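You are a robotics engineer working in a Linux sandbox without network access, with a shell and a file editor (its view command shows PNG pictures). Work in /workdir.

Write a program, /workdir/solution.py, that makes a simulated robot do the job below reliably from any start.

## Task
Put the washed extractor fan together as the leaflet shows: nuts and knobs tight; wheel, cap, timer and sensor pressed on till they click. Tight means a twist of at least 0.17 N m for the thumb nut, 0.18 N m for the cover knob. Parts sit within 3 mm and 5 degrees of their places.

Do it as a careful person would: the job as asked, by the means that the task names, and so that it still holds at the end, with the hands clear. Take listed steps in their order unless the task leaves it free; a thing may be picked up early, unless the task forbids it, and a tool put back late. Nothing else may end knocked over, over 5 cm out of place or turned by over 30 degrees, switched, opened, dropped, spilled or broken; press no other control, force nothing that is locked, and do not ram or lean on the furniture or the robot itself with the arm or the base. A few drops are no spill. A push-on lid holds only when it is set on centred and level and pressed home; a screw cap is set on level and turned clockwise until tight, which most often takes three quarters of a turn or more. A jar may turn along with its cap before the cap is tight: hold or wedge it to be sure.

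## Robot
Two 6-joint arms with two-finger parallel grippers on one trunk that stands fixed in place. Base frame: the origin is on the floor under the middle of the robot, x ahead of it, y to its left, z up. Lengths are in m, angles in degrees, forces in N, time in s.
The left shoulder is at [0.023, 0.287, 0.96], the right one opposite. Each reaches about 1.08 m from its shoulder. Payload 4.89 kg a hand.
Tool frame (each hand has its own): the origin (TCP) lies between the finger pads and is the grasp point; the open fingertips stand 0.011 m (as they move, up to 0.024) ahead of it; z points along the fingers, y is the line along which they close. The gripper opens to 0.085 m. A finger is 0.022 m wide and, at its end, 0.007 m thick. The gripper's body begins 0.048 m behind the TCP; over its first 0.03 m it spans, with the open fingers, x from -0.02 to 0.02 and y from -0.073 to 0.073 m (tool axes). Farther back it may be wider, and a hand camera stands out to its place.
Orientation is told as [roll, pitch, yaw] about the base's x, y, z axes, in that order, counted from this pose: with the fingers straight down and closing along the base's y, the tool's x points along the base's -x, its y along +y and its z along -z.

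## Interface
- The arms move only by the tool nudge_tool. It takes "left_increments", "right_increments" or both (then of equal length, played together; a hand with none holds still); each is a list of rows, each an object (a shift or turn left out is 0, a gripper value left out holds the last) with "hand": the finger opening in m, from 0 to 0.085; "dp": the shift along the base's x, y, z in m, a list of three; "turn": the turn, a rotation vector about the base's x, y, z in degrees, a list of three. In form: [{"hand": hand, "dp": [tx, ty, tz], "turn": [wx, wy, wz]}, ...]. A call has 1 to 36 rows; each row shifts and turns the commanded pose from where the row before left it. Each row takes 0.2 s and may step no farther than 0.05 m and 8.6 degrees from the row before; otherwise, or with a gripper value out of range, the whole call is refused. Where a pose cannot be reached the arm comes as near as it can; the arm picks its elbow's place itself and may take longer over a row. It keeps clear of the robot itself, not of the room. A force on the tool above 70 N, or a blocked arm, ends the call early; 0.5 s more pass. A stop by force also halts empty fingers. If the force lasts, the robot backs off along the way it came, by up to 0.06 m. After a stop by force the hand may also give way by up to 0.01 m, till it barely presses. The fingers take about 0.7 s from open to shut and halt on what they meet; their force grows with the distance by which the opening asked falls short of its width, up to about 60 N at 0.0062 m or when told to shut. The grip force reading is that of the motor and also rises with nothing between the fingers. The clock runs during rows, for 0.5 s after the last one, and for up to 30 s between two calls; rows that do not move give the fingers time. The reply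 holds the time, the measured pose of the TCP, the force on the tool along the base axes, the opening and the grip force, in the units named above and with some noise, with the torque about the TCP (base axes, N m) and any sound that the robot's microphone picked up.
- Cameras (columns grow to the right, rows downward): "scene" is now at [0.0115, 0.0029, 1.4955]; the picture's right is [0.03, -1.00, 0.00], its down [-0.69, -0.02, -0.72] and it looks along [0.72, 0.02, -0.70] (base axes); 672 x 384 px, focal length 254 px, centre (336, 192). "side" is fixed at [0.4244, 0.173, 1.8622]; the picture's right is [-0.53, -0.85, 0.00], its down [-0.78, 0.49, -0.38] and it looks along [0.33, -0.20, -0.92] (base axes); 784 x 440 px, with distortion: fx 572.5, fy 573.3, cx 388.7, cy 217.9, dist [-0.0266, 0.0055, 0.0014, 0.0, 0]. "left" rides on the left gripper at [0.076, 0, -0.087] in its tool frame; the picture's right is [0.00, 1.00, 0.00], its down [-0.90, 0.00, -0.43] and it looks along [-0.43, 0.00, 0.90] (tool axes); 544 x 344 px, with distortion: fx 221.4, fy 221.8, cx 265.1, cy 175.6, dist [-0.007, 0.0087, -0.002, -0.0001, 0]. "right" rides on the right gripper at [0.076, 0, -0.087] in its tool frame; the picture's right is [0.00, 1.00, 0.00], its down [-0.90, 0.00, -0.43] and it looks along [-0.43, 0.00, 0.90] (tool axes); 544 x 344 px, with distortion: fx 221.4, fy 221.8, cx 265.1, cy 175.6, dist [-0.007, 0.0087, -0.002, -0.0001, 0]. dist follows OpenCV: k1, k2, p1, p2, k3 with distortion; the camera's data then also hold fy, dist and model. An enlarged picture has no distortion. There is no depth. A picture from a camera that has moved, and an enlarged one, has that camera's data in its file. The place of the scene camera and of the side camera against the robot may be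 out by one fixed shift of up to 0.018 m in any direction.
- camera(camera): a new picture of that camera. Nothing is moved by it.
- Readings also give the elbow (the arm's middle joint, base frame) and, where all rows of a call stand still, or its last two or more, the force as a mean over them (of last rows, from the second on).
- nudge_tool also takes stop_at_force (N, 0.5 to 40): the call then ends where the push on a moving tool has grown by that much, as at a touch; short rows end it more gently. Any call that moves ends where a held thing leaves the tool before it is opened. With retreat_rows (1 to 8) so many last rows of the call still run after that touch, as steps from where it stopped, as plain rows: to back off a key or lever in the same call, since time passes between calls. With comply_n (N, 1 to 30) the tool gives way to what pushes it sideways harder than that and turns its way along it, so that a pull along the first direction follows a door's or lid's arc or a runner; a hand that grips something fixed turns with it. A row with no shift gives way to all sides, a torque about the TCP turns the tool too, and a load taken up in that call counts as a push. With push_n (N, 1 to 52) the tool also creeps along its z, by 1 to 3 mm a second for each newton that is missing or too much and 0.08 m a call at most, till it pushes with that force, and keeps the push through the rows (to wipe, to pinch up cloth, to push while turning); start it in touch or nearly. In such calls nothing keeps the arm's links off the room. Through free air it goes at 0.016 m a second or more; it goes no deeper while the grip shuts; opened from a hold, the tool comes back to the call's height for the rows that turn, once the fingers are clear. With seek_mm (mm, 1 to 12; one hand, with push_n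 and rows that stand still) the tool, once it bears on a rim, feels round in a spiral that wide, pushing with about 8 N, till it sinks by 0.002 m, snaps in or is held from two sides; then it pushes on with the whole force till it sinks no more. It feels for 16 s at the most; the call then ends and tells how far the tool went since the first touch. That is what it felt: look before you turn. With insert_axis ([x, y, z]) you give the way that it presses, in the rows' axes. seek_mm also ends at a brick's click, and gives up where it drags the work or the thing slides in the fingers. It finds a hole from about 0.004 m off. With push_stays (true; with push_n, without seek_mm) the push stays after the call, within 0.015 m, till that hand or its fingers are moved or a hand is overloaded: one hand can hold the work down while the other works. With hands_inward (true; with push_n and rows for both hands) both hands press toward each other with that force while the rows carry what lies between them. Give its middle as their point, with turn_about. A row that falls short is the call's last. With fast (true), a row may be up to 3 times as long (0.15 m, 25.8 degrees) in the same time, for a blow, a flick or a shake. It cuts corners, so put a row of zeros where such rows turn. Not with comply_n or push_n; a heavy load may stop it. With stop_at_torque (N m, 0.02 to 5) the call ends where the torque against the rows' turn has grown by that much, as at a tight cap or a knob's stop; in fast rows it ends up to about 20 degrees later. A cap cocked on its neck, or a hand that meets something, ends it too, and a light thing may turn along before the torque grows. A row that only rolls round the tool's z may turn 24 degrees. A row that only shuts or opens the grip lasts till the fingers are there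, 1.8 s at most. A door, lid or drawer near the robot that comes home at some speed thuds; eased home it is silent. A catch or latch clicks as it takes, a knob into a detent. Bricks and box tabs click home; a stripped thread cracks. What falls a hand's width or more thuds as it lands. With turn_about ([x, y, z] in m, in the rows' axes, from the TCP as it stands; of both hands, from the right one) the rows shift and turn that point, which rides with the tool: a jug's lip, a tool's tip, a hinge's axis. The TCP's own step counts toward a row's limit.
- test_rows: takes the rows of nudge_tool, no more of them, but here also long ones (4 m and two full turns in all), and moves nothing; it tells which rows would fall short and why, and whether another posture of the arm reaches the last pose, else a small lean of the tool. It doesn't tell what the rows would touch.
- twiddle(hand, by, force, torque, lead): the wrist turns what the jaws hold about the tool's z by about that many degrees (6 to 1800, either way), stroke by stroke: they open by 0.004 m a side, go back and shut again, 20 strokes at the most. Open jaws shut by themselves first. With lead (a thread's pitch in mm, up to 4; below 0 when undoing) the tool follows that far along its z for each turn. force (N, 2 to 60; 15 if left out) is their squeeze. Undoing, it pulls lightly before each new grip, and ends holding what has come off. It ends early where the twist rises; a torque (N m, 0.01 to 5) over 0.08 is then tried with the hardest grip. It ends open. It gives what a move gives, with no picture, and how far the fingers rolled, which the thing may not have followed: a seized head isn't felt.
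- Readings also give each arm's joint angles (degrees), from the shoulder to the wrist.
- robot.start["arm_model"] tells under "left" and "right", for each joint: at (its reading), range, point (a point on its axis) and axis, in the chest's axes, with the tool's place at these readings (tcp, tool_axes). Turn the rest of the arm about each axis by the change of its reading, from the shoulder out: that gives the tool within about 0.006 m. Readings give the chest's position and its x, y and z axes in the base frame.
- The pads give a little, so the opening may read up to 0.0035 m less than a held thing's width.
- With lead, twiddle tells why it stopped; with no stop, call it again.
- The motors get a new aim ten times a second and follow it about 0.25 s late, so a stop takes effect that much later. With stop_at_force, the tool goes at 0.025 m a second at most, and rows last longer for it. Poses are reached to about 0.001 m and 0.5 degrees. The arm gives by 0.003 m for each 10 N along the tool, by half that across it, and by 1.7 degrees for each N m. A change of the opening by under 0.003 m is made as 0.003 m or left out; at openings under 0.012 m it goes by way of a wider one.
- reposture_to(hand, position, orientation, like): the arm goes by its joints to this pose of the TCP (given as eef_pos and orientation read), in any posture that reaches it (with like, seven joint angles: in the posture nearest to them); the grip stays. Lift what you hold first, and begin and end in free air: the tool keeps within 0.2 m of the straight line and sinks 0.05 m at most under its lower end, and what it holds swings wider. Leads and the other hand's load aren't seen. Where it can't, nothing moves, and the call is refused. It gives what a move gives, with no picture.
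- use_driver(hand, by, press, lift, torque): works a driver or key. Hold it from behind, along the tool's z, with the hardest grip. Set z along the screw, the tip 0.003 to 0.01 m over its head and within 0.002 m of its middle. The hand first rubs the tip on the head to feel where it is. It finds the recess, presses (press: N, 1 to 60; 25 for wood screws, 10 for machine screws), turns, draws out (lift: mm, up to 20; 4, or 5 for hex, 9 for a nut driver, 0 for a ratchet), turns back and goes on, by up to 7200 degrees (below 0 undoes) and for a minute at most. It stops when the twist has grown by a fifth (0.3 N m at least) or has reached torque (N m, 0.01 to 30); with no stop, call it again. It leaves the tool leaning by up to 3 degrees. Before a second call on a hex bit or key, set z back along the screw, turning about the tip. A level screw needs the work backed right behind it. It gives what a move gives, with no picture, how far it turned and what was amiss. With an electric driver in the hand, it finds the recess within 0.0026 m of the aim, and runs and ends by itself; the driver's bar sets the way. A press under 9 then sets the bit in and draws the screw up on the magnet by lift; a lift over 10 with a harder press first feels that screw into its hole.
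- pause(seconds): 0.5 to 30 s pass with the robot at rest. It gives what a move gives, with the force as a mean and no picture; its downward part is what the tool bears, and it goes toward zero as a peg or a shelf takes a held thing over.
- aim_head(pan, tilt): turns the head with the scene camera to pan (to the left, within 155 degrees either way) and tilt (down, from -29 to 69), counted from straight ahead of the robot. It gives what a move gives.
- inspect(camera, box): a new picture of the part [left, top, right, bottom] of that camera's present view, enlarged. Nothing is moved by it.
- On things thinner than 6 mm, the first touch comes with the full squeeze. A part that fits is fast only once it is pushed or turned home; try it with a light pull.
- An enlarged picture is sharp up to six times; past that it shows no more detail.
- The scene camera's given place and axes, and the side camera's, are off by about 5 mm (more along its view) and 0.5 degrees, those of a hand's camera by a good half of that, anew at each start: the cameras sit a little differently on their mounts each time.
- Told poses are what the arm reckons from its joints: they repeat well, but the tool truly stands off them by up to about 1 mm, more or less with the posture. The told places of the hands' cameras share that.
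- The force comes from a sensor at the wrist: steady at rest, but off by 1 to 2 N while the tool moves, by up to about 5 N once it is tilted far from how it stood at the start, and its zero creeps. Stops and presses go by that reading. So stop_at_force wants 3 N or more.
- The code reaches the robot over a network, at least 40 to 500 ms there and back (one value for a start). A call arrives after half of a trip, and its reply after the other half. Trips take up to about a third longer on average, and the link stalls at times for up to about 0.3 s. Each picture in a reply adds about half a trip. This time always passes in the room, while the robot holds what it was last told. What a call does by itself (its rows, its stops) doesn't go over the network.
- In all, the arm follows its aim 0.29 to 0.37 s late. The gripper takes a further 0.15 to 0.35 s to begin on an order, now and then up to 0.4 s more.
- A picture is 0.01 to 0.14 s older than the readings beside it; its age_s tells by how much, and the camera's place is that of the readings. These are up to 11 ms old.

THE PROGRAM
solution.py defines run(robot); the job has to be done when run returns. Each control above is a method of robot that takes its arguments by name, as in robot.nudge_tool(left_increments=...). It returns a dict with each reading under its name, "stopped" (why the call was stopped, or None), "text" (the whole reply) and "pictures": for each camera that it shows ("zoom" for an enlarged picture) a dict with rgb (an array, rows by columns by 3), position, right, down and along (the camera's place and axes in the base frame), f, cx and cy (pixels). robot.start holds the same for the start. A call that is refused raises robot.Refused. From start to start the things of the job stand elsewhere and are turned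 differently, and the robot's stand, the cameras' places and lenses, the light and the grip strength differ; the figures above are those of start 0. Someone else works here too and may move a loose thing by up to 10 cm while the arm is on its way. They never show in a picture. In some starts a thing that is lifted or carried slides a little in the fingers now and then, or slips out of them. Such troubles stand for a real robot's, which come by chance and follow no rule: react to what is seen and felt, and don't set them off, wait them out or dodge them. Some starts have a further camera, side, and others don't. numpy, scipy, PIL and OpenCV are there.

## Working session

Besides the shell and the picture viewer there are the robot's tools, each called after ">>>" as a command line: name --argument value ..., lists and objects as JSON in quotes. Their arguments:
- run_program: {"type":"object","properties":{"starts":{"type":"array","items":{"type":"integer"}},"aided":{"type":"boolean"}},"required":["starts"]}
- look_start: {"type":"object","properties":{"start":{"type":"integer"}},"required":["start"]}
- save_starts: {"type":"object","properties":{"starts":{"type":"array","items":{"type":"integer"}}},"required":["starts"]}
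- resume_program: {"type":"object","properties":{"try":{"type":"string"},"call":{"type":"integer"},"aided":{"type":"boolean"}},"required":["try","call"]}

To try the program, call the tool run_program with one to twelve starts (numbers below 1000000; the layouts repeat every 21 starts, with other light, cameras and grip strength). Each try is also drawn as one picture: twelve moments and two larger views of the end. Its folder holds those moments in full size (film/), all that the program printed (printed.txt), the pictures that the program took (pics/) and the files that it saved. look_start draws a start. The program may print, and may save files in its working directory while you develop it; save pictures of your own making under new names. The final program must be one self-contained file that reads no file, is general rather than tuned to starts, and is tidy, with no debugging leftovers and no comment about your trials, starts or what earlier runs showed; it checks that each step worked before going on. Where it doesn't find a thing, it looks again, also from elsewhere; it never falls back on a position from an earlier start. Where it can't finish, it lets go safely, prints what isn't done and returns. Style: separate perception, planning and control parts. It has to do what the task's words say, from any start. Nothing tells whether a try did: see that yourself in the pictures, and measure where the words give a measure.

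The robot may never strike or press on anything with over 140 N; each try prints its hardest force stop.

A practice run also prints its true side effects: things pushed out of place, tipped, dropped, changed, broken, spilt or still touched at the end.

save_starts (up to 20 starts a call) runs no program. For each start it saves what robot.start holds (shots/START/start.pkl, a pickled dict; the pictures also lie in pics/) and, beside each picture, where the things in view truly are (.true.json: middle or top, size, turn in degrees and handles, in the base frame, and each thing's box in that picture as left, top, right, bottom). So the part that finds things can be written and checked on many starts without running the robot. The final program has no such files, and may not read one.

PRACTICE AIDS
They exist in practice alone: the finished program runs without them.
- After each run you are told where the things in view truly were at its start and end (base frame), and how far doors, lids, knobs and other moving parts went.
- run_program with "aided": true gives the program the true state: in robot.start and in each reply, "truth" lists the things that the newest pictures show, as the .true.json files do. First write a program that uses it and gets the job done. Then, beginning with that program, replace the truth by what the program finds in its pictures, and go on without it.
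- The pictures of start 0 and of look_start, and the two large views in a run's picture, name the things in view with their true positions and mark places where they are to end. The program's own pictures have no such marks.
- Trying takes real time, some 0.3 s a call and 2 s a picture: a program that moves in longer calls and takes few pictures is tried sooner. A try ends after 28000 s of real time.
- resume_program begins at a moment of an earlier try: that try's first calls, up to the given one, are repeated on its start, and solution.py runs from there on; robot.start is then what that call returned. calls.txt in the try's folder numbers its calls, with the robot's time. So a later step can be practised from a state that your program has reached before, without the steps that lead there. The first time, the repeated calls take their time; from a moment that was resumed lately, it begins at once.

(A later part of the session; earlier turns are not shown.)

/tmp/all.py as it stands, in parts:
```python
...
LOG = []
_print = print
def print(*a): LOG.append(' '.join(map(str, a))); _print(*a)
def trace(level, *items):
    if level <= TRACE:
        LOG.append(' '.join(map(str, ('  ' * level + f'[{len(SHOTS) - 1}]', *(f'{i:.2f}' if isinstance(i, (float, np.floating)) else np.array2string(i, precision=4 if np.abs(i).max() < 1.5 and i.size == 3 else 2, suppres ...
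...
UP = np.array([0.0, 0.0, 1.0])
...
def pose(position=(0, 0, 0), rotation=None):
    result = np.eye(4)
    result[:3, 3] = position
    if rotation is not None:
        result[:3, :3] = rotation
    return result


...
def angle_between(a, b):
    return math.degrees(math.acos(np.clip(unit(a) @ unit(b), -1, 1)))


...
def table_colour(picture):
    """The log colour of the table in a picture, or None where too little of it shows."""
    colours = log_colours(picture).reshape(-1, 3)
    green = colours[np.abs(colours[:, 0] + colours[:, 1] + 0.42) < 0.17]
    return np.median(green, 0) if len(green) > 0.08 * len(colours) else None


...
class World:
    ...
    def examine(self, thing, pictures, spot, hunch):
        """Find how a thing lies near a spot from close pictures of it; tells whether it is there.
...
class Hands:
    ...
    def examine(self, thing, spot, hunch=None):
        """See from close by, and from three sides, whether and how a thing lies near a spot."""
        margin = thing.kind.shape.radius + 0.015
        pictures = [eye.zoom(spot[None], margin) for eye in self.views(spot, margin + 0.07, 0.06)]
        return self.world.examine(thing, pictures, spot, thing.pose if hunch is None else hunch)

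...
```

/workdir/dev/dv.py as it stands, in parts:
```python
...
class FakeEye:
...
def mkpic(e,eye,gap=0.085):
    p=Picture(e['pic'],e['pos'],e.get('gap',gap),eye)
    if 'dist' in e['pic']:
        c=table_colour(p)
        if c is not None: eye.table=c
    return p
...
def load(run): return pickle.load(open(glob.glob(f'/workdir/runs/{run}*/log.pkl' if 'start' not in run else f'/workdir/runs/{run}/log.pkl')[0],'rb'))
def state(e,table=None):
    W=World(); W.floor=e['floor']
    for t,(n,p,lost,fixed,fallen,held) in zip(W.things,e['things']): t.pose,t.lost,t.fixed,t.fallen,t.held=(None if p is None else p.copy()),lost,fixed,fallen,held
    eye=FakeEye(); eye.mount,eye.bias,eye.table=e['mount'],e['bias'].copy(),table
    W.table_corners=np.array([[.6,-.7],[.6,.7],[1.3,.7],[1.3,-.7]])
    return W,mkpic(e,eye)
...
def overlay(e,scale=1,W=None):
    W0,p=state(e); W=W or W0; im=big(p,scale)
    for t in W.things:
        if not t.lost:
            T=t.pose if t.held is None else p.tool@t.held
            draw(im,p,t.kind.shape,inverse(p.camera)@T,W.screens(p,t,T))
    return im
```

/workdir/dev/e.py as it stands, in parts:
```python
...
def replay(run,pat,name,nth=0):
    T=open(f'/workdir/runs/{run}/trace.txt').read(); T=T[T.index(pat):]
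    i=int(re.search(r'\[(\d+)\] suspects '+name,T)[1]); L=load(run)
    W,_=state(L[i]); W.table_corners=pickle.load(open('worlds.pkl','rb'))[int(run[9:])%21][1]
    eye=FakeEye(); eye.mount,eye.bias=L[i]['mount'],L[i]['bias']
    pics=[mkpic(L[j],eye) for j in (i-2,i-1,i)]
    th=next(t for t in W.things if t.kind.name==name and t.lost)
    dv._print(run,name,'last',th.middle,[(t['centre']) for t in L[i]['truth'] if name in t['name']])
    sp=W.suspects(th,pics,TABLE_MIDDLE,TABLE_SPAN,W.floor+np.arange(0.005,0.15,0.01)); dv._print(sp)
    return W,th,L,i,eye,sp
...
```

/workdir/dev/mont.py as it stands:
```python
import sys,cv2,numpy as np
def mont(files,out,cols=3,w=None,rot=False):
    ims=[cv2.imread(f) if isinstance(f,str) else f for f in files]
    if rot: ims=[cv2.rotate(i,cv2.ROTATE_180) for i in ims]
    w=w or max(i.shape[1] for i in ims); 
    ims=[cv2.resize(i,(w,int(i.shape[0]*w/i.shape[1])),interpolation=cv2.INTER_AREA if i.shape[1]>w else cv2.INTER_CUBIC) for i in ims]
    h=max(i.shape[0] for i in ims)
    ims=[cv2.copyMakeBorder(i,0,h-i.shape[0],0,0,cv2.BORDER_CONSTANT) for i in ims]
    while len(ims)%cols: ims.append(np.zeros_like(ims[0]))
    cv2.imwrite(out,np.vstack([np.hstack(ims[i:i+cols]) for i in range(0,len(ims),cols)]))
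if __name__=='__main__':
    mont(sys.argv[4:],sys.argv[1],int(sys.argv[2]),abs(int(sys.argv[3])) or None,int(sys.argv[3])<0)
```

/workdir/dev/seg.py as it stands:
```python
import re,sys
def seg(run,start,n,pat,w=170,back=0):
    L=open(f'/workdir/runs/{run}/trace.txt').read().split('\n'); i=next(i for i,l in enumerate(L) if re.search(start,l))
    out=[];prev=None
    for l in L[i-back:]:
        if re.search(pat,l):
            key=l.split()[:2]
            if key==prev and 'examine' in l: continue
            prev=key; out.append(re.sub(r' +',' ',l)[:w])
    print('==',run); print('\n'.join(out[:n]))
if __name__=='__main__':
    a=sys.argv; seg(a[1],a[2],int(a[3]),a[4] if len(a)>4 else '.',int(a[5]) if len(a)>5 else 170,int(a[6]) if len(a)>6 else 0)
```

View /tmp/a.png

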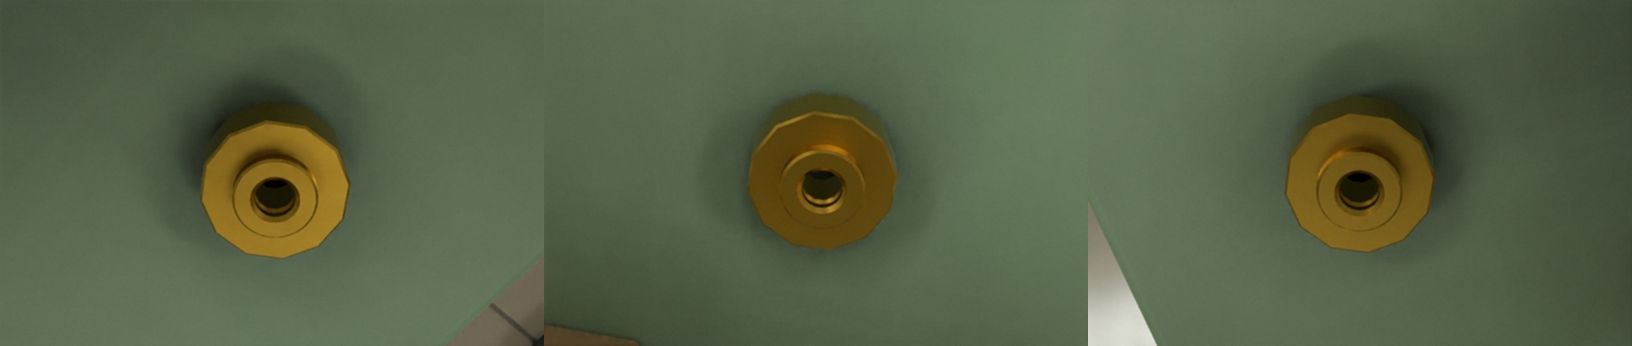

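```bash
cd /workdir/dev; ls *.py | tr '\n' ' '; grep -h -A5 "plan \(thumb nut\|knob\|cap\) .*False" /workdir/runs/0[23]*/trace.txt | grep "plan\|left the\|Trying\|held" | cut -c1-190 | sed 's/  */ /g' | head -70
```

```text
build.py drops.py dv.py e.py e1.py e10.py e11.py e12.py e2.py e3.py e4.py e5.py e6.py e7.py e8.py e9.py m_all.py m_ortho.py m_parts.py m_plate.py m_plate2.py mc.py meas.py mkworlds.py mont.py seg.py sh.py sub.py t1.py t_carry.py t_fall.py t_plan.py t_survey.py x_slip.py xlib.py [62] plan thumb nut right cost 17.72 gap 34.00 grasp [ -7.26 -29.13 0. -11.81] to [ 0.89 -0.2865 0.752 ] [ 60.8 -0. 0. -90. ] False
[64] plan thumb nut right cost 17.72 gap 34.00 grasp [ -7.23 -29.13 0. -11.76] to [ 0.89 -0.2865 0.752 ] [ 60.8 -0. 0. -90. ] False
 [66] held thumb nut [-0.23 -0.06 0. -0.04 0.34 0.11] support 0.85 share 0.58 | free [-0.34 -0.05 0.2 -0.05 0.5 0.12] 0.86
[72] plan thumb nut right cost 12.16 gap 34.00 grasp [-45. 0.57 0. 90.28] to [ 0.89 -0.28 0.74] [ -0. -45.71 0. -0. ] False
[74] plan thumb nut right cost 12.16 gap 34.00 grasp [-45. 0.63 0. 90.2 ] to [ 0.89 -0.28 0.74] [ 0. -45.71 0. 0. ] False
[75] plan thumb nut right cost 14.43 gap 23.00 grasp [-0.65 10. 0. -0.37] to [ 0.89 -0.2865 0.752 ] [-0. -0.71 0. -0. ] False
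 [76] right 731.20 8 [ 0.8896 -0.28 0.7961] [ 0. -0.8 0. ] F [-0.5 0.2 -0.1] T 0.00 gap 0.00 stopped in row 5: the held thing left the tool
Trying again: something slipped from the right hand
[82] plan thumb nut right cost 13.79 gap 34.00 grasp [-30.51 5.93 0. -84.29] to [ 0.84 -0.2 0.74] [ 57.84 15.5 0. -75. ] False
[84] plan thumb nut right cost 12.23 gap 34.00 grasp [-44.89 -3.43 0. 92.29] to [ 0.88 -0.26 0.74] [ -0. -44.88 0. -0. ] False
[85] plan thumb nut right cost 17.58 gap 34.00 grasp [-30.45 6.21 0. -84.82] to [ 0.84 -0.2 0.74] [ 57.84 15.5 0. -75. ] False
 [87] held thumb nut [ 0.1 -0.12 0.01 -0.01 -1.29 0.07] support 0.94 share 0.47 | free [ 0.21 -0.12 -0.26 -0.02 -1.99 0.07] 0.94
[250] plan knob left cost 17.10 gap 39.30 grasp [-10.19 -43.83 0. -12.53] to [0.7487 0.205 0.7545] [-23.11 40.02 0. 30. ] False
[252] plan knob left cost 17.10 gap 39.30 grasp [-10.24 -43.82 0. -12.6 ] to [0.7487 0.205 0.7545] [-23.11 40.02 0. 30. ] False
 [254] held knob [ 0.21 0. 0.06 -0.04 0.54 0.14] support 0.79 share 0.56 | free [ 1.15 0.07 -1.64 -0.04 2.95 0.17] 0.84
[260] plan knob left cost 10.13 gap 39.30 grasp [ 29.94 -52. 0. -150.41] to [0.78 0.2 0.74] [ 0. -29.35 0. 0. ] False
[262] plan knob left cost 9.68 gap 39.30 grasp [ 14.48 -26.28 0. 28.27] to [0.78 0.2 0.74] [-51.4 29.68 0. 60. ] False
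 [264] held knob [-0.2 0.01 -0.02 0.02 1.06 -0.1 ] support 0.95 share 0.56 | free [-0.2 0. -0.02 0.02 1.21 -0.11] 0.96
[56] plan thumb nut right cost 23.61 gap 34.00 grasp [44.29 -8.05 0. 81.46] to [ 0.82 -0.1865 0.752 ] [ 46.56 23.41 0. -102.62] False
[58] plan thumb nut right cost 23.59 gap 34.00 grasp [44.22 -8.43 0. 80.96] to [ 0.82 -0.1865 0.752 ] [ 46.56 23.41 0. -102.62] False
 [60] held thumb nut [-0.04 -0.2 0.01 -0.01 0.02 0.02] support 0.90 share 0.61 | free [-0.34 -0.25 0.57 0. 0.45 -0. ] 0.90
[472] plan knob right cost 17.00 gap 39.30 grasp [ -1.92 -44.96 0. -2.39] to [ 0.7097 -0.2026 0.7545] [ 11.97 44.69 0. -15. ] False
[474] plan knob right cost 17.00 gap 39.30 grasp [ -1.05 -44.99 0. -1.3 ] to [ 0.7097 -0.2026 0.7545] [ 11.97 44.69 0. -15. ] False
 [476] held knob [-0.01 0.19 -0.02 -0.01 0.87 0.03] support 0.68 share 0.57 | free [ 0.75 0.07 -0.84 0.01 3.53 -0.06] 0.82
[485] plan knob right cost 9.61 gap 39.30 grasp [-13.28 -43.03 0. -14.29] to [ 0.73 -0.2 0.74] [ 21.83 37.81 0. -30. ] False
[487] plan knob right cost 9.61 gap 39.30 grasp [-13.17 -43.07 0. -14.14] to [ 0.73 -0.2 0.74] [ 21.83 37.81 0. -30. ] False
 [489] held knob [-0.46 -0.08 -0.06 0.01 1.43 -0.04] support 0.91 share 0.52 | free [-0.09 -0.09 -0.66 0.01 2.96 -0.03] 0.95
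[507] plan knob right cost 16.99 gap 39.30 grasp [ -1.16 -44.99 0. -1.03] to [ 0.7587 -0.205 0.7545] [ 23.03 39.89 0. -30. ] False
[509] plan knob right cost 16.99 gap 39.30 grasp [ -0.84 -44.99 0. -0.61] to [ 0.7587 -0.205 0.7545] [ 23.03 39.89 0. -30. ] False
 [511] held knob [ 0.34 0.01 0.03 0.01 2.23 -0.04] support 0.78 share 0.56 | free [ 0.91 -0.07 -0.85 -0.01 3.29 0.05] 0.83
[132] plan cap right cost 16.72 gap 22.00 grasp [20.04 -1.52 0. 91.49] to [ 0.9816 -0.1542 0.749 ] [ -5.18 -19.32 0. -15. ] False
[134] plan cap right cost 16.70 gap 22.00 grasp [20.02 -1.73 0. 90.9 ] to [ 0.9816 -0.1542 0.749 ] [ -5.18 -19.32 0. -15. ] False
 [136] held cap [ 0.12 -0.18 -0.01 -0. 0.03 0.01] support 0.94 share 0.16 | free [ 0.5 -0.15 -0.57 -0. 0.15 0.02] 0.95
[56] plan thumb nut right cost 14.12 gap 23.00 grasp [-5.56 8.33 0. 30.7 ] to [ 0.6537 -0.1083 0.752 ] [ 1.67 -0.45 0. 75. ] False
[58] plan thumb nut right cost 10.22 gap 34.00 grasp [ 54.69 25.51 0. -55.46] to [0.723 0.0669 0.7965] [-14.69 -25.55 0. -29.9 ] True
[65] plan thumb nut right cost 23.64 gap 34.00 grasp [ 41.46 -17.5 0. 68.35] to [ 0.6633 -0.1644 0.752 ] [-52.65 3.67 0. 47.12] False
[67] plan thumb nut right cost 23.63 gap 34.00 grasp [ 41.37 -17.72 0. 68.04] to [ 0.6633 -0.1644 0.752 ] [-52.65 3.67 0. 47.12] False
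 [69] held thumb nut [-0.12 -0.18 0.01 -0.06 0.05 0.23] support 0.85 share 0.62 | free [-0.52 -0.26 0.72 -0.02 0.46 0.09] 0.86
[75] plan thumb nut left cost 14.14 gap 23.00 grasp [ -5.26 -8.51 0. -32. ] to [ 0.6556 -0.1567 0.752 ] [ -0.21 -0.12 0. -60. ] False
[77] plan thumb nut right cost 10.79 gap 34.00 grasp [ 51.14 -31.38 0. -121.81] to [0.8065 0.0668 0.7965] [ 0.08 -30.05 0. 0.14] True
[78] plan thumb nut left cost 14.14 gap 23.00 grasp [ -5.41 -8.41 0. -33.05] to [ 0.6556 -0.1567 0.752 ] [ -0.21 -0.12 0. -60. ] False
[79] plan thumb nut left cost 14.51 gap 23.00 grasp [-10.34 -17.12 0. -31.29] to [ 0.6556 -0.1567 0.752 ] [ -0.21 -0.12 0. -60. ] False
 [81] held thumb nut [-0.13 0.26 -0. -0.02 0. 0.08] support 0.86 share 0.26 | free [-0.03 0.25 -0.17 -0.01 0.06 0.09] 0.85
[236] plan thumb nut right cost 17.56 gap 34.00 grasp [-13.92 -26.58 0. -26.7 ] to [ 0.7546 -0.2746 0.752 ] [ 42.53 42.53 0. -45. ] False
 [237] right 1702.60 3 [ 0.7088 -0.1426 0.7698] [ -0.9 -29.9 -32. ] F [-2.4 -1.4 1.4] T 0.21 gap 0.00 stopped in row 2: the held thing left the tool
```

```bash
cd /workdir/dev; cat t_fall.py | head -40; cat src/30_edges.py
```

```text
from t_plan import *
W=world_of(int(sys.argv[1])); rng=np.random.default_rng(1)
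for seat in LEAFLET_STEPS[:-1]:
    th=[t for t in W.things if t.kind is seat.kind and not t.fixed][0]; k=th.kind; p0=th.pose
    for down in [] if k in (COVER,WHEEL) else [*(k.sides or (X,)),Z]:
        if k is MOTOR and down==Z: continue
        t0=time.time(); th.pose=k.resting(down,rng.uniform(0,360),np.r_[apply(p0,k.shape.middle)[:2],.74]); th.fallen=True
        dv._print(k.name,np.round(down,1),chain(W,th,seat),f'{time.time()-t0:.0f}s')
    th.pose=W.seat_poses(seat)[0]; th.fixed=True


# ======================================================================================
# Perception: pictures, and fitting shapes to the edges in them
# ======================================================================================

PIXEL_MIDDLE = 0.5
FAINT_EDGE = 0.05


class Picture:
    """One picture of a hand camera, without distortion, with the hand's state when it was taken."""

    def __init__(self, data, told_position, gap, eye):
        self.f, self.centre = float(data["f"]), np.array([data["cx"], data["cy"]], float)
        self.rgb = np.asarray(data["rgb"])
        self.size = np.array(self.rgb.shape[1::-1])
        if "dist" in data:
            lens = np.array([[self.f, 0, self.centre[0]], [0, data["fy"], self.centre[1]], [0, 0, 1]])
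            plain = lens.copy()
            plain[1, 1] = self.f
            source, _ = cv2.initUndistortRectifyMap(lens, np.asarray(data["dist"], float), None, plain,
                                                    self.rgb.shape[1::-1], cv2.CV_32FC2)
            self.rgb = sample(self.rgb, source)
        axes = Rotation.from_matrix(np.array([data["right"], data["down"], data["along"]]).T).as_matrix()
        self.told = pose(told_position, axes @ CAMERA_MOUNT[:3, :3].T)
        self.gripper = gripper_shape(round(gap / MM))
        self.eye = eye
        self._blurred = {}

    @property
    def tool(self):
        return shifted(self.told, self.eye.bias)

    @property
    def camera(self):
        return self.tool @ self.eye.mount

    def features(self, blur):
        """Log brightness and two colour channels, in which shadows show little."""
        blur = round(blur * 2) / 2
        if blur not in self._blurred:
            log = np.log(cv2.GaussianBlur(self.rgb.astype(np.float32), (0, 0), blur) + 14)
            mix = np.array([[0.33, 0.34, 0.33], [1.2, -1.2, 0], [-0.5, -0.5, 1.0]], np.float32)
            self._blurred[blur] = cv2.transform(log, mix)
        return self._blurred[blur]

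    def project(self, points):
        """Pixels of points that are given in the camera's frame."""
        return points[..., :2] / np.maximum(points[..., 2:], 1e-3) * self.f + self.centre - PIXEL_MIDDLE

    def rays(self, pixels):
        flat = (np.asarray(pixels, float) + PIXEL_MIDDLE - self.centre) / self.f
        return np.concatenate([flat, np.ones_like(flat[..., :1])], -1)

    def flattened(self, layers, centre, half, cell):
        """Layers of this picture as they fall on a level square of so many cells each way from a point."""
        cells = np.array([[cell, 0, centre[0] - half * cell], [0, cell, centre[1] - half * cell],
                          [0, 0, centre[2]], [0, 0, 1]])
        lens = np.c_[np.eye(3, 2) * self.f, np.r_[self.centre - PIXEL_MIDDLE, 1]]
        return cv2.warpPerspective(layers, lens @ inverse(self.camera)[:3] @ cells, (2 * half + 1,) * 2,
                                   flags=cv2.INTER_LINEAR | cv2.WARP_INVERSE_MAP)

    def contains(self, pixels, border=3):
        return ((pixels >= border) & (pixels <= self.size - 1 - border)).all(-1)


def sample(image, pixels):
    flat = pixels.reshape(len(pixels), -1, 2).astype(np.float32)
    values = cv2.remap(image, flat, None, cv2.INTER_LINEAR, borderMode=cv2.BORDER_REPLICATE)
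    return values.reshape(*pixels.shape[:-1], -1)


def visible_wires(picture, shape, in_camera, screens=()):
    """The wire points in view, with their pixels and the directions across them.

    screens are (shape, pose in the camera, margin) of the other things that may hide them.
    """
    eye = inverse(in_camera)[:3, 3]
    points, tangents = shape.wires(eye)
    seen = apply(in_camera, points)
    pixels = picture.project(seen)
    along = picture.project(apply(in_camera, points + tangents * MM)) - pixels
    keep = picture.contains(pixels) & (seen[:, 2] > 0.02)
    keep &= np.linalg.norm(along, axis=1) > 0.15 * MM * picture.f / np.maximum(seen[:, 2], 0.02)
    keep[keep] = ~shape.hides(points[keep], eye)
    for screen, screen_pose, margin in screens:
        into = inverse(screen_pose)
        keep[keep] = ~screen.hides(apply(into, seen[keep]), into[:3, 3], margin)
    along = unit(along[keep])
    return points[keep], pixels[keep], np.c_[-along[:, 1], along[:, 0]], keep


def find_edges(picture, pixels, across, reach):
    """For each pixel the offset of the likeliest edge across it, and how clear that edge is (0 to 1)."""
    step = max(0.5, reach / 10)
    blur = max(1.0, step)
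    count = int(math.ceil((reach + 1.5) / step)) + 1
    offsets = np.arange(-count, count + 1) * step
    along = np.c_[across[:, 1], -across[:, 0]]
    grid = (pixels[:, None, None] + across[:, None, None] * offsets[:, None, None]
            + along[:, None, None] * (np.array([-2.0, 0.0, 2.0]) * blur)[:, None])
    profile = sample(picture.features(blur), grid).mean(2)
    slope = np.linalg.norm(profile[:, 2:] - profile[:, :-2], axis=2) * (blur + 0.5) / step
    before, middle, after = slope[:, :-2], slope[:, 1:-1], slope[:, 2:]
    clear = middle ** 2 / (middle ** 2 + FAINT_EDGE ** 2)
    offsets = offsets[2:-2]
    merit = np.where((middle > before) & (middle >= after), clear * middle ** 0.3, 0)
    best = np.argmax(merit * np.exp(-1.5 * (offsets / reach) ** 2), 1)
    rows = np.arange(len(pixels))
    low, peak, high = before[rows, best], middle[rows, best], after[rows, best]
    fine = np.clip(0.5 * (low - high) / np.minimum(low - 2 * peak + high, -1e-9), -0.5, 0.5)
    return offsets[best] + fine * step, np.where(merit[rows, best] > 0, clear[rows, best], 0)


Sight = namedtuple("Sight", "picture shape place screens")
Fit = namedtuple("Fit", "values support share evidence")


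def fit_edges(sights, spread, reaches=(4, 2.5, 1.5, 1, 0.7, 0.5), start=None):
    """Find the values for which the shapes' wires lie on the pictures' edges.

    Each sight's place(values) gives its shape's pose in its camera. spread tells how far from
    zero each value is expected, reaches how far (mm) edges are sought in each round. The
    support is the part of the wires in view that found an edge, the share the part in view;
    the evidence counts the wires that found an edge against those that found none.
    """
    spread = np.asarray(spread, float)
    values = np.zeros(len(spread)) if start is None else np.array(start, float)
    for reach in reaches:
        slopes, misses, clears, scales, total = [], [], [], [], 0
        for sight in sights:
            in_camera = sight.place(values)
            points, pixels, across, keep = visible_wires(sight.picture, sight.shape, in_camera, sight.screens)
            total += len(keep)
            if len(points) < 5:
                continue
            per_mm = sight.picture.f * MM / np.median(apply(in_camera, points)[:, 2])
            offsets, clear = find_edges(sight.picture, pixels, across, max(1.5, reach * per_mm))
            moved = [sight.picture.project(apply(sight.place(values + nudge), points)) - pixels
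                     for nudge in np.eye(len(values)) * 0.01]
            slopes.append((np.array(moved) * across).sum(2).T / 0.01 / per_mm)
            misses.append(offsets / per_mm)
            clears.append(clear)
            scales.append(np.full(len(points), max(0.35 * reach, 0.5 / per_mm)))
        if not slopes:
            return Fit(values, 0.0, 0.0, 0.0)
        slope, miss, clear, scale = (np.concatenate(part) for part in (slopes, misses, clears, scales))
        change = np.zeros(len(values))
        for _ in range(6):
            weight = clear / (1 + ((miss - slope @ change) / scale) ** 2) ** 2 / (4 * scale) ** 2
            normal = (slope.T * weight) @ slope + np.diag(spread ** -2)
            change = np.linalg.solve(normal, (slope.T * weight) @ miss - values / spread ** 2)
        values = values + change
    support = float(np.mean(clear * np.exp(-0.125 * ((miss - slope @ change) / scale) ** 2)))
    return Fit(values, support, len(miss) / total, (support - 0.4) * len(miss))
```

```bash
cd /workdir/dev; cat > mkexam.py <<'EOF'
from dv import *
import dv,re,ast
cases=[]
for f in sorted(glob.glob('/workdir/runs/0[23]*/trace.txt')):
    run=f.split('/')[3]; T=open(f).read(); ms=list(re.finditer(r'\[(\d+)\] suspects ([a-z ]+) (\[.*\])\n +\[\1\] examine [a-z ]+ (\[.*?\])',T))
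    if not ms: continue
    L=load(run); seen={}
    for m in ms:
        i,name=int(m[1]),m[2]; sp=ast.literal_eval(m[3]); spot=np.array(sp[0] if sp else [float(x) for x in m[4][1:-1].split()])
        tr=[t for t in (L[i]['truth'] or []) if name.split()[-1] in t['name'].split()[-1] or (name in t['name'] and 'knob' not in t['name'])]
        tr=[t for t in tr if np.linalg.norm(np.array(t['centre'])-spot)<(0.12 if name=='cover' else 0.04)]
        key=(name,tuple(tr[0]['centre']) if tr else None); seen[key]=seen.get(key,0)+1
        if seen[key]>(2 if tr else 1): continue
        es=[dict(L[j],pic=dict(L[j]['pic'],rgb=L[j]['pic']['rgb'])) for j in (i-2,i-1,i)]
        cases.append(dict(run=run,i=i,name=name,spot=spot,truth=tr[0] if tr else None,es=es))
pickle.dump(cases,open('/tmp/exam.pkl','wb')); dv._print(len(cases),sum(c['truth'] is not None for c in cases))
EOF
python mkexam.py
cat > t_exam.py <<'EOF'
from dv import *
import dv; dv.TRACE=1
C=pickle.load(open('/tmp/exam.pkl','rb')); WS=pickle.load(open('worlds.pkl','rb'))
part,parts=map(int,sys.argv[1].split('/')); tally={}; t00=time.time()
for n,c in enumerate(C):
    if n%parts!=part or (len(sys.argv)>2 and str(n) not in sys.argv[2].split(',')): continue
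    e=c['es'][2]; W,_=state(e); k=int(c['run'][9:])%21; W.table_corners=WS[k][1]
    eye=FakeEye(); eye.mount,eye.bias=e['mount'],e['bias']
    pics=[mkpic(x,eye) for x in c['es']]; eye.table=table_colour(pics[0])
    if eye.table is None: eye.table=c.get('table',np.array([-.15,-.27,4.4]))
    cand=[t for t in W.things if t.kind.name==c['name']]
    th=min(cand,key=lambda t:(not t.lost,np.linalg.norm(t.middle-c['spot']) if t.pose is not None else 0))
    dv.LOG.clear(); t0=time.time(); ok=W.examine(th,pics,c['spot'],th.pose); t=c['truth']
    if t is None: res='phantom' if ok else 'none'
    elif not ok: res='missed'
    else:
        tilt=angle_between(th.pose[:3,2],UP); dt=abs(tilt-t['tilt']) if c['name']!='filter' else abs(min(tilt,180-tilt)-min(t['tilt'],180-t['tilt']))
        res='ok' if np.linalg.norm(th.middle-t['centre'])<0.0035 and dt<10 else 'wrong'
    tally[res]=tally.get(res,0)+1
    if res not in('ok','none') or len(sys.argv)>2: dv._print(n,res,c['run'],c['name'],t and (t['centre'],t['tilt']),re.sub(r' +',' ',next(l for l in dv.LOG if 'examine' in l))[13+len(c['name']):150])
dv._print(tally,round(time.time()-t00))
EOF
(OMP_NUM_THREADS=1 timeout 550 python t_exam.py 0/2 > /tmp/x0 2>&1 &  OMP_NUM_THREADS=1 timeout 550 python t_exam.py 1/2 > /tmp/x1 2>&1; wait); cat /tmp/x0 /tmp/x1 | cut -c1-200
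```

```text
364 343
```

```bash
cd /workdir/dev; python - <<'EOF'
import pickle,collections
C=pickle.load(open('/tmp/exam.pkl','rb'))
print(collections.Counter((c['name'],c['truth'] is not None) for c in C))
seen=set(); D=[]
for c in C:
    t=c['truth']; key=(c['run'],c['name'],t and tuple(t['centre']))
    if key in seen and c['run']!='031_start15': continue
    seen.add(key); D.append(c)
print(len(D), collections.Counter(c['run'][:3] for c in D)); pickle.dump(D,open('/tmp/exam.pkl','wb'))
EOF
ls -la /tmp/exam.pkl; (OMP_NUM_THREADS=1 python -u t_exam.py 0/2 > /tmp/x0 2>&1 &  OMP_NUM_THREADS=1 python -u t_exam.py 1/2 > /tmp/x1 2>&1; wait); cat /tmp/x0 /tmp/x1 | cut -c1-200
```

```text
Counter({('cover', True): 84, ('timer', True): 62, ('sensor', True): 48, ('thumb nut', True): 47, ('motor', True): 33, ('knob', True): 23, ('cap', True): 18, ('wheel', True): 14, ('filter', True): 14, ('knob', False): 8, ('thumb nut', False): 4, ('motor', False): 3, ('filter', False): 3, ('cover', False): 2, ('sensor', False): 1})
291 Counter({'030': 162, '029': 54, '021': 21, '027': 18, '031': 15, '028': 13, '022': 8})
-rw-r--r-- 1 agent agent 496952668 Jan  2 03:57 /tmp/exam.pkl
Still running in the background as job /tmp/bash_jobs.1000/1a51ed65ec13 (pid 8755).
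```

```bash
cat /tmp/x0 /tmp/x1 | cut -c1-200
```

```text
120 wrong 030_start0 sensor ([0.676, -0.286, 0.749], 90) r [ 0.6804 -0.2868 0.7491] down [ 0.9988 -0.0184 0.0458] low -0.53 support 0.61 share 0.66 evidence 198.81
186 wrong 030_start10 knob ([0.729, 0.149, 0.75], 180) b [0.7286 0.1493 0.7479] down [ 0.041 -0.0274 -0.9988] low -2.54 support 0.67 share 0.65 evidence 171.79
208 wrong 030_start12 thumb nut ([0.763, 0.006, 0.77], 0) t [0.7635 0.0041 0.7769] down [ 0.6942 0.0276 -0.7192] low 26.07 support 0.53 share 0.56 evidence 52.15
212 missed 030_start12 thumb nut ([0.684, -0.102, 0.77], 0) t [ 0.6848 -0.1035 0.7747] down [ 0.5163 0.2707 -0.8125] low 25.02 support 0.48 share 0.55 evidence 32.70
222 missed 030_start5 thumb nut ([0.762, -0.071, 0.77], 0) t [ 0.7609 -0.0727 0.7768] down [ 0.6491 0.2897 -0.7034] low 25.87 support 0.49 share 0.58 evidence 35.94
226 wrong 030_start5 cap ([0.882, -0.056, 0.77], 0) p [ 0.882 -0.056 0.7664] down [0.0097 0.0066 0.9999] low 20.34 support 0.79 share 0.56 evidence 84.67
230 wrong 030_start5 sensor ([0.994, -0.213, 0.749], 90) r [ 1.0011 -0.2154 0.749 ] down [ 0.9995 0.0007 -0.033 ] low -0.48 support 0.52 share 0.61 evidence 106.12
256 phantom 030_start9 thumb nut None t [1.0091 0.0145 0.7466] down [-0.0329 -0.0106 0.9994] low -0.32 support 0.85 share 0.76 evidence 244.77
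260 missed 030_start9 wheel ([0.805, 0.004, 0.793], 2) l [0.804 0.0051 0.8023] down [ 0.0732 0.0241 -0.997 ] low 42.85 support 0.35 share 0.81 evidence -60.89
286 wrong 031_start25 timer ([0.712, -0.161, 0.757], 180) r [ 0.7116 -0.1616 0.7582] down [ 0.004 -0.0041 -1. ] low 0.09 support 0.69 share 0.95 evidence 263.46
{'ok': 123, 'wrong': 6, 'none': 13, 'missed': 3, 'phantom': 1} 911
15 phantom 021_start3 motor None r [ 0.8938 -0.1604 0.7848] down [-0.0017 0.0009 -1. ] low 0.76 support 0.77 share 0.66 evidence 580.74
49 wrong 028_start25 sensor ([0.801, -0.14, 0.749], 90) r [ 0.7957 -0.1352 0.7497] down [0.9999 0.0099 0.0079] low 0.59 support 0.60 share 0.53 evidence 154.64
59 wrong 028_start4 sensor ([0.804, 0.007, 0.787], 90) r [0.8061 0.0036 0.7877] down [ 0.9999 0.0034 -0.0097] low 38.59 support 0.69 share 0.59 evidence 250.85
137 wrong 030_start1 sensor ([0.755, 0.255, 0.749], 90) r [0.7538 0.2552 0.7526] down [0.9458 0.004 0.3247] low -0.60 support 0.58 share 0.60 evidence 159.12
199 missed 030_start11 cover ([0.758, 0.086, 0.839], 18) r [0.7558 0.1473 0.8456] down [-0.9933 0.0421 -0.1072] low -15.32 support 0.39 share 0.28 evidence -5.09
205 wrong 030_start12 thumb nut ([0.766, 0.026, 0.77], 0) t [0.7648 0.0264 0.7771] down [ 0.67 0.0166 -0.7422] low 26.50 support 0.51 share 0.56 evidence 43.45
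229 wrong 030_start5 sensor ([0.996, -0.279, 0.749], 90) r [ 1.0009 -0.279 0.7496] down [ 0.9999 -0.0002 0.0153] low 0.41 support 0.60 share 0.59 evidence 178.04
231 wrong 030_start5 sensor ([0.888, -0.284, 0.749], 90) r [ 0.8902 -0.2904 0.749 ] down [ 0.9999 0.0012 -0.017 ] low -0.32 support 0.51 share 0.64 evidence 103.24
235 missed 030_start5 cover ([0.796, 0.036, 0.835], 21) r [0.7497 0.1073 0.8737] down [-0.7022 -0.7118 -0.0161] low -4.22 support 0.57 share 0.13 evidence 51.70
239 missed 030_start6 wheel ([0.766, 0.017, 0.83], 0) l [0.7678 0.0165 0.8395] down [ 0.1059 -0.0234 -0.9941] low 78.64 support 0.32 share 0.81 evidence -100.48
253 missed 030_start8 knob ([0.677, 0.201, 0.75], 0) b [0.6716 0.1987 0.7667] down [0.9275 0.3736 0.0115] low 11.82 support 0.42 share 0.58 evidence 12.36
261 wrong 030_start9 sensor ([0.678, -0.16, 0.749], 90) r [ 0.6741 -0.1593 0.7493] down [0.9997 0.0061 0.0233] low -0.05 support 0.63 share 0.62 evidence 211.59
279 missed 031_start15 thumb nut ([0.718, -0.149, 0.746], 180) t [ 0.7189 -0.1476 0.7495] down [0.5606 0.0321 0.8274] low -2.81 support 0.46 share 0.77 evidence 32.39
281 missed 031_start15 thumb nut ([0.718, -0.149, 0.746], 180) t [ 0.7191 -0.1501 0.7536] down [0.1772 0.16 0.9711] low 4.39 support 0.47 share 0.76 evidence 35.21
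{'ok': 125, 'phantom': 1, 'none': 6, 'wrong': 7, 'missed': 6} 920
```

```bash
cd /workdir/dev; python seg.py 031_start25 'plan timer' 40 'plan|exam|Trying|held|measure|DONE|left the|inserted|snap' 200 | head -40; python - <<'EOF'
from dv import *
import dv
L=load('031_start25')
prev=None
for i,e in enumerate(L):
    t=[(x['centre'],x['tilt']) for x in e['truth'] or [] if 'timer' in x['name']]
    if t and t!=prev: dv._print(i,t); prev=t
C=pickle.load(open('/tmp/exam.pkl','rb'))
cv2.imwrite('/tmp/a.png',np.vstack([np.hstack([e['pic']['rgb'][:,:,::-1] for e in C[n]['es']]) for n in (286,226)]))
EOF
```

```text
== 031_start25
[79] plan timer right cost 8.20 gap 46.00 grasp [-29. -34.41 0. -40.13] to [ 0.71 -0.16 0.74] [ 31.82 31.82 0. -45. ] False
 [81] measure timer support 0.84 share 0.92 moved [-0.36 0.35] turn 0.27
[81] plan timer right cost 8.20 gap 46.00 grasp [-28.62 -34.73 0. -39.49] to [ 0.71 -0.16 0.74] [ 31.82 31.82 0. -45. ] False
 [82] measure timer support 0.84 share 0.95 moved [ 0.68 -0.57] turn 0.88
 [83] held timer [ 0.08 -0.29 -0.04 0.01 -0.36 -0.21] support 0.69 share 0.68 | free [-2.47 0.04 5.31 0.03 1.71 -0.18] 0.69
 [89] examine timer [ 0.7116 -0.1616 0.7582] down [ 0.004 -0.0041 -1. ] low 0.09 support 0.69 share 0.95 evidence 263.46
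[89] plan timer right cost 0.88 gap 36.00 grasp [ 0.17 0.16 0. 44.87] to [ 0.8653 -0.0101 0.764 ] [ 0.23 0. 0. 90.2 ] True
 [91] measure timer support 0.79 share 0.94 moved [ 0.19 -0.58] turn 0.38
[91] plan timer right cost 0.88 gap 36.00 grasp [ 0.16 0.17 0. 45.24] to [ 0.8653 -0.0101 0.764 ] [ 0.23 0. 0. 90.2 ] True
 [92] measure timer support 0.76 share 0.94 moved [-0.03 0.18] turn 0.19
 [93] held timer [-0.21 -0.17 0.01 -0.02 -0.54 0.14] support 0.74 share 0.73 | free [-0.06 -0.12 0.13 -0.02 -1.6 0.07] 0.75
[93] inserted to 4.00 off [0.01 0.06]
[95] DONE timer 0.49 1126.10
[95] plan filter right cost 0.60 gap 70.00 grasp [ 0. 0. 0. -41.82] to [ 0.7773 -0.0024 0.764 ] [ 0. 0. 0. 90.2] True
 [97] measure filter support 0.88 share 0.72 moved [-0.69 0.4 ] turn -0.19
[97] plan filter right cost 0.60 gap 70.00 grasp [ 0. 0. 0. -42.2] to [ 0.7773 -0.0024 0.764 ] [ 0. 0. 0. 90.2] True
 [98] measure filter support 0.87 share 0.72 moved [0.06 0.04] turn -0.00
 [99] held filter [ 0.23 -0.24 -0.08 -0.07 0.08 0. ] support 0.82 share 0.64 | free [ 0.39 -0.23 -0.34 -0.09 0.02 -0. ] 0.83
[99] inserted to 0.18 off [0.56 0.28]
[100] DONE filter 0.92 1160.70
[100] plan cover left cost 0.57 gap 23.00 grasp [ 0. 0. 0. -12.53] to [0.8151 0.0497 0.764 ] [ 0. 0. 0. -89.8] True
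 [102] measure cover support 0.88 share 0.38 moved [-0.45 1.8 ] turn 0.06
[102] plan cover left cost 0.57 gap 23.00 grasp [ 0. 0. 0. -12.46] to [0.8151 0.0497 0.764 ] [ 0. 0. 0. -89.8] True
 [103] measure cover support 0.78 share 0.25 moved [0.59 0.18] turn 0.02
 [104] held cover [-0.38 -0.24 0.03 0.04 0.06 -0.08] support 0.89 share 0.19 | free [ 1.34 -0.25 0.05 0.03 0.08 -0.08] 0.90
[104] inserted to -0.03 off [-0.06 0.01]
[105] DONE cover 0.34 1200.80
[105] plan knob left cost 0.50 gap 39.30 grasp [ 0. 0. 0. -16.93] to [0.8148 0.1417 0.8635] [ 0. 0. 0. -14.8] True
 [107] measure knob support 0.86 share 0.65 moved [-0.21 -0.07] turn -4.86
[107] plan knob left cost 0.50 gap 39.30 grasp [0. 0. 0. 7.32] to [0.8148 0.1417 0.8635] [ 0. 0. 0. -14.8] True
 [108] measure knob support 0.84 share 0.64 moved [ 0.27 -0.29] turn -0.09
 [109] held knob [-0.02 -0.35 -0.1 -0.02 -0.67 0.05] support 0.87 share 0.56 | free [ 0.64 -0.36 -1.08 0. 0.37 0.07] 0.91
[109] inserted to 5.70 off [ 0.13 -0.08]
[112] DONE knob 0.45 1330.50
[112] plan knob left cost 0.69 gap 39.30 grasp [ 0. 0. 0. -13.41] to [ 0.8155 -0.0423 0.8635] [ 0. 0. 0. -29.8] True
 [114] measure knob support 0.86 share 0.65 moved [-0.26 -0.07] turn 8.82
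[114] plan knob left cost 0.69 gap 39.30 grasp [ 0. 0. 0. -3.93] to [ 0.8155 -0.0423 0.8635] [ 0. 0. 0. -29.8] True
 [115] measure knob support 0.84 share 0.63 moved [ 0.11 -0.05] turn 0.48
 [116] held knob [-1.2 0.21 -0.03 0. 0.14 -0.01] support 0.47 share 0.53 | free [ 0.53 -0.37 -5.28 0. 0.34 0.03] 0.91
2 [([0.676, 0.063, 0.753], 90)]
83 [([0.71, -0.16, 0.779], 180)]
84 [([0.712, -0.161, 0.757], 180)]
93 [([0.865, -0.009, 0.803], 179)]
```

View /tmp/a.png

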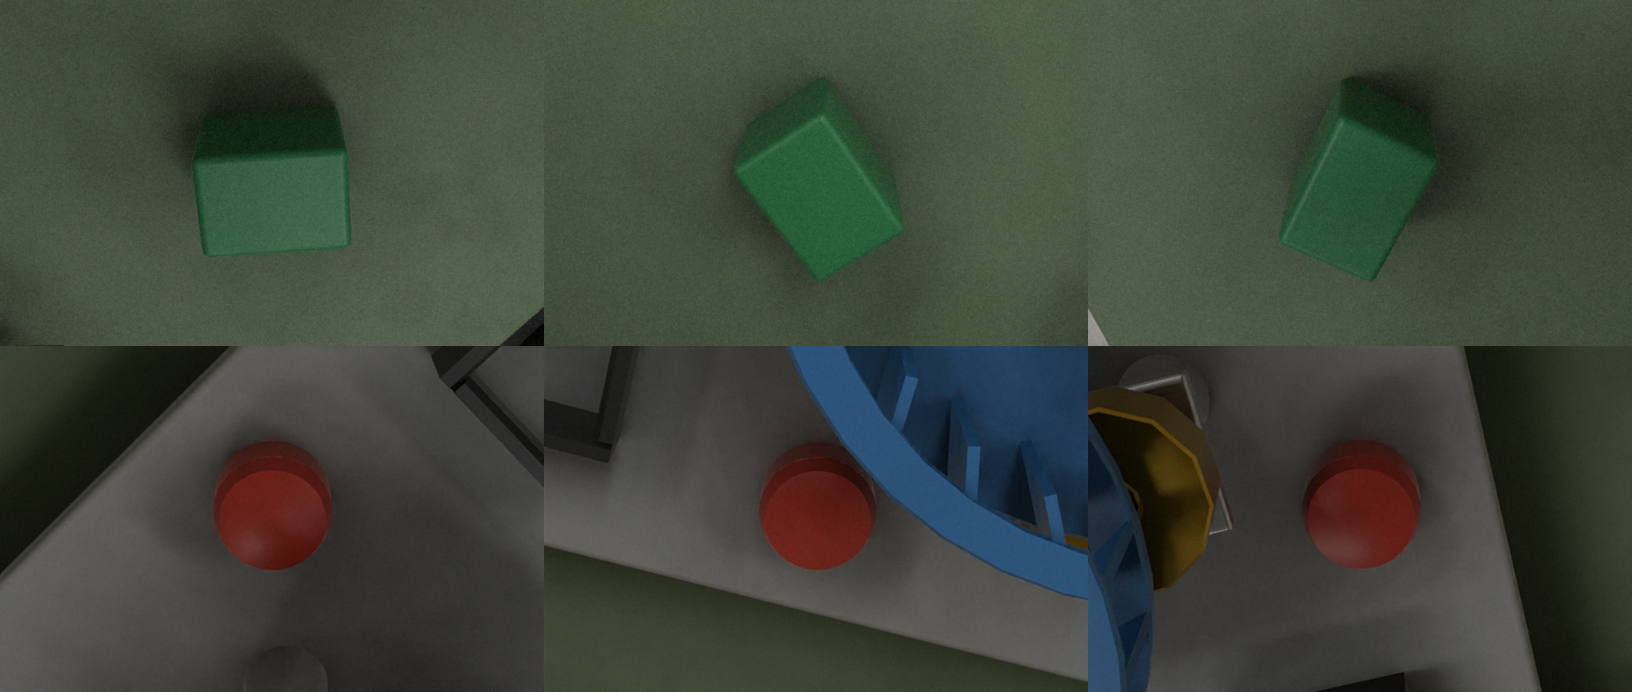

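```bash
cd /workdir/dev; cat > flips.py <<'EOF'
import pickle,glob,sys,numpy as np
for f in sorted(glob.glob(f'/workdir/runs/{sys.argv[1]}/log.pkl')):
    L=pickle.load(open(f,'rb')); last={}
    for e in L:
        for t in e['truth'] or []: last[t['name'],len([1 for u in e['truth'][:e['truth'].index(t)] if u['name']==t['name']])]=t
    bad=[(k[0],t['centre'],t['tilt']) for k,t in last.items() if t['tilt']>4 and t['centre'][2]>0.775 and 'leaflet' not in k[0]]
    if bad: print(f.split('/')[3],bad)
EOF
python flips.py '0[23]*'; python - <<'EOF'
from dv import *
import dv
L=load('031_start25'); M=load('031_start4')
ims=[overlay(L[j]) for j in (81,82,83,93)]
js=[i for i,e in enumerate(M) if any(n=='timer' and h is not None for n,p,l,f,fa,h in e['things'])]; dv._print(js)
ims+=[M[j]['pic']['rgb'][:,:,::-1] for j in (js[0]-2,js[0]-1,js[0],js[-1])]
raw=[L[j]['pic']['rgb'][:,:,::-1] for j in (81,82,83,93)]
cv2.imwrite('/tmp/a.png',cv2.resize(np.vstack([np.hstack(raw),np.hstack(ims[:4]),np.hstack(ims[4:])]),None,fx=.8,fy=.8,interpolation=cv2.INTER_AREA))
EOF
```

```text
028_start4 [('humidity sensor', [0.804, 0.007, 0.787], 90)]
030_start10 [('fan cover', [1.026, 0.341, 0.822], 90)]
030_start11 [('fan cover', [0.765, 0.089, 0.838], 21)]
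030_start2 [('filter cassette', [0.724, -0.002, 0.795], 14), ('fan cover', [0.965, 0.329, 0.798], 167)]
030_start5 [('filter cassette', [0.776, -0.1, 0.79], 6), ('fan cover', [0.769, 0.002, 0.83], 15)]
031_start25 [('timer module', [0.865, -0.009, 0.803], 179)]
[79, 83]
```

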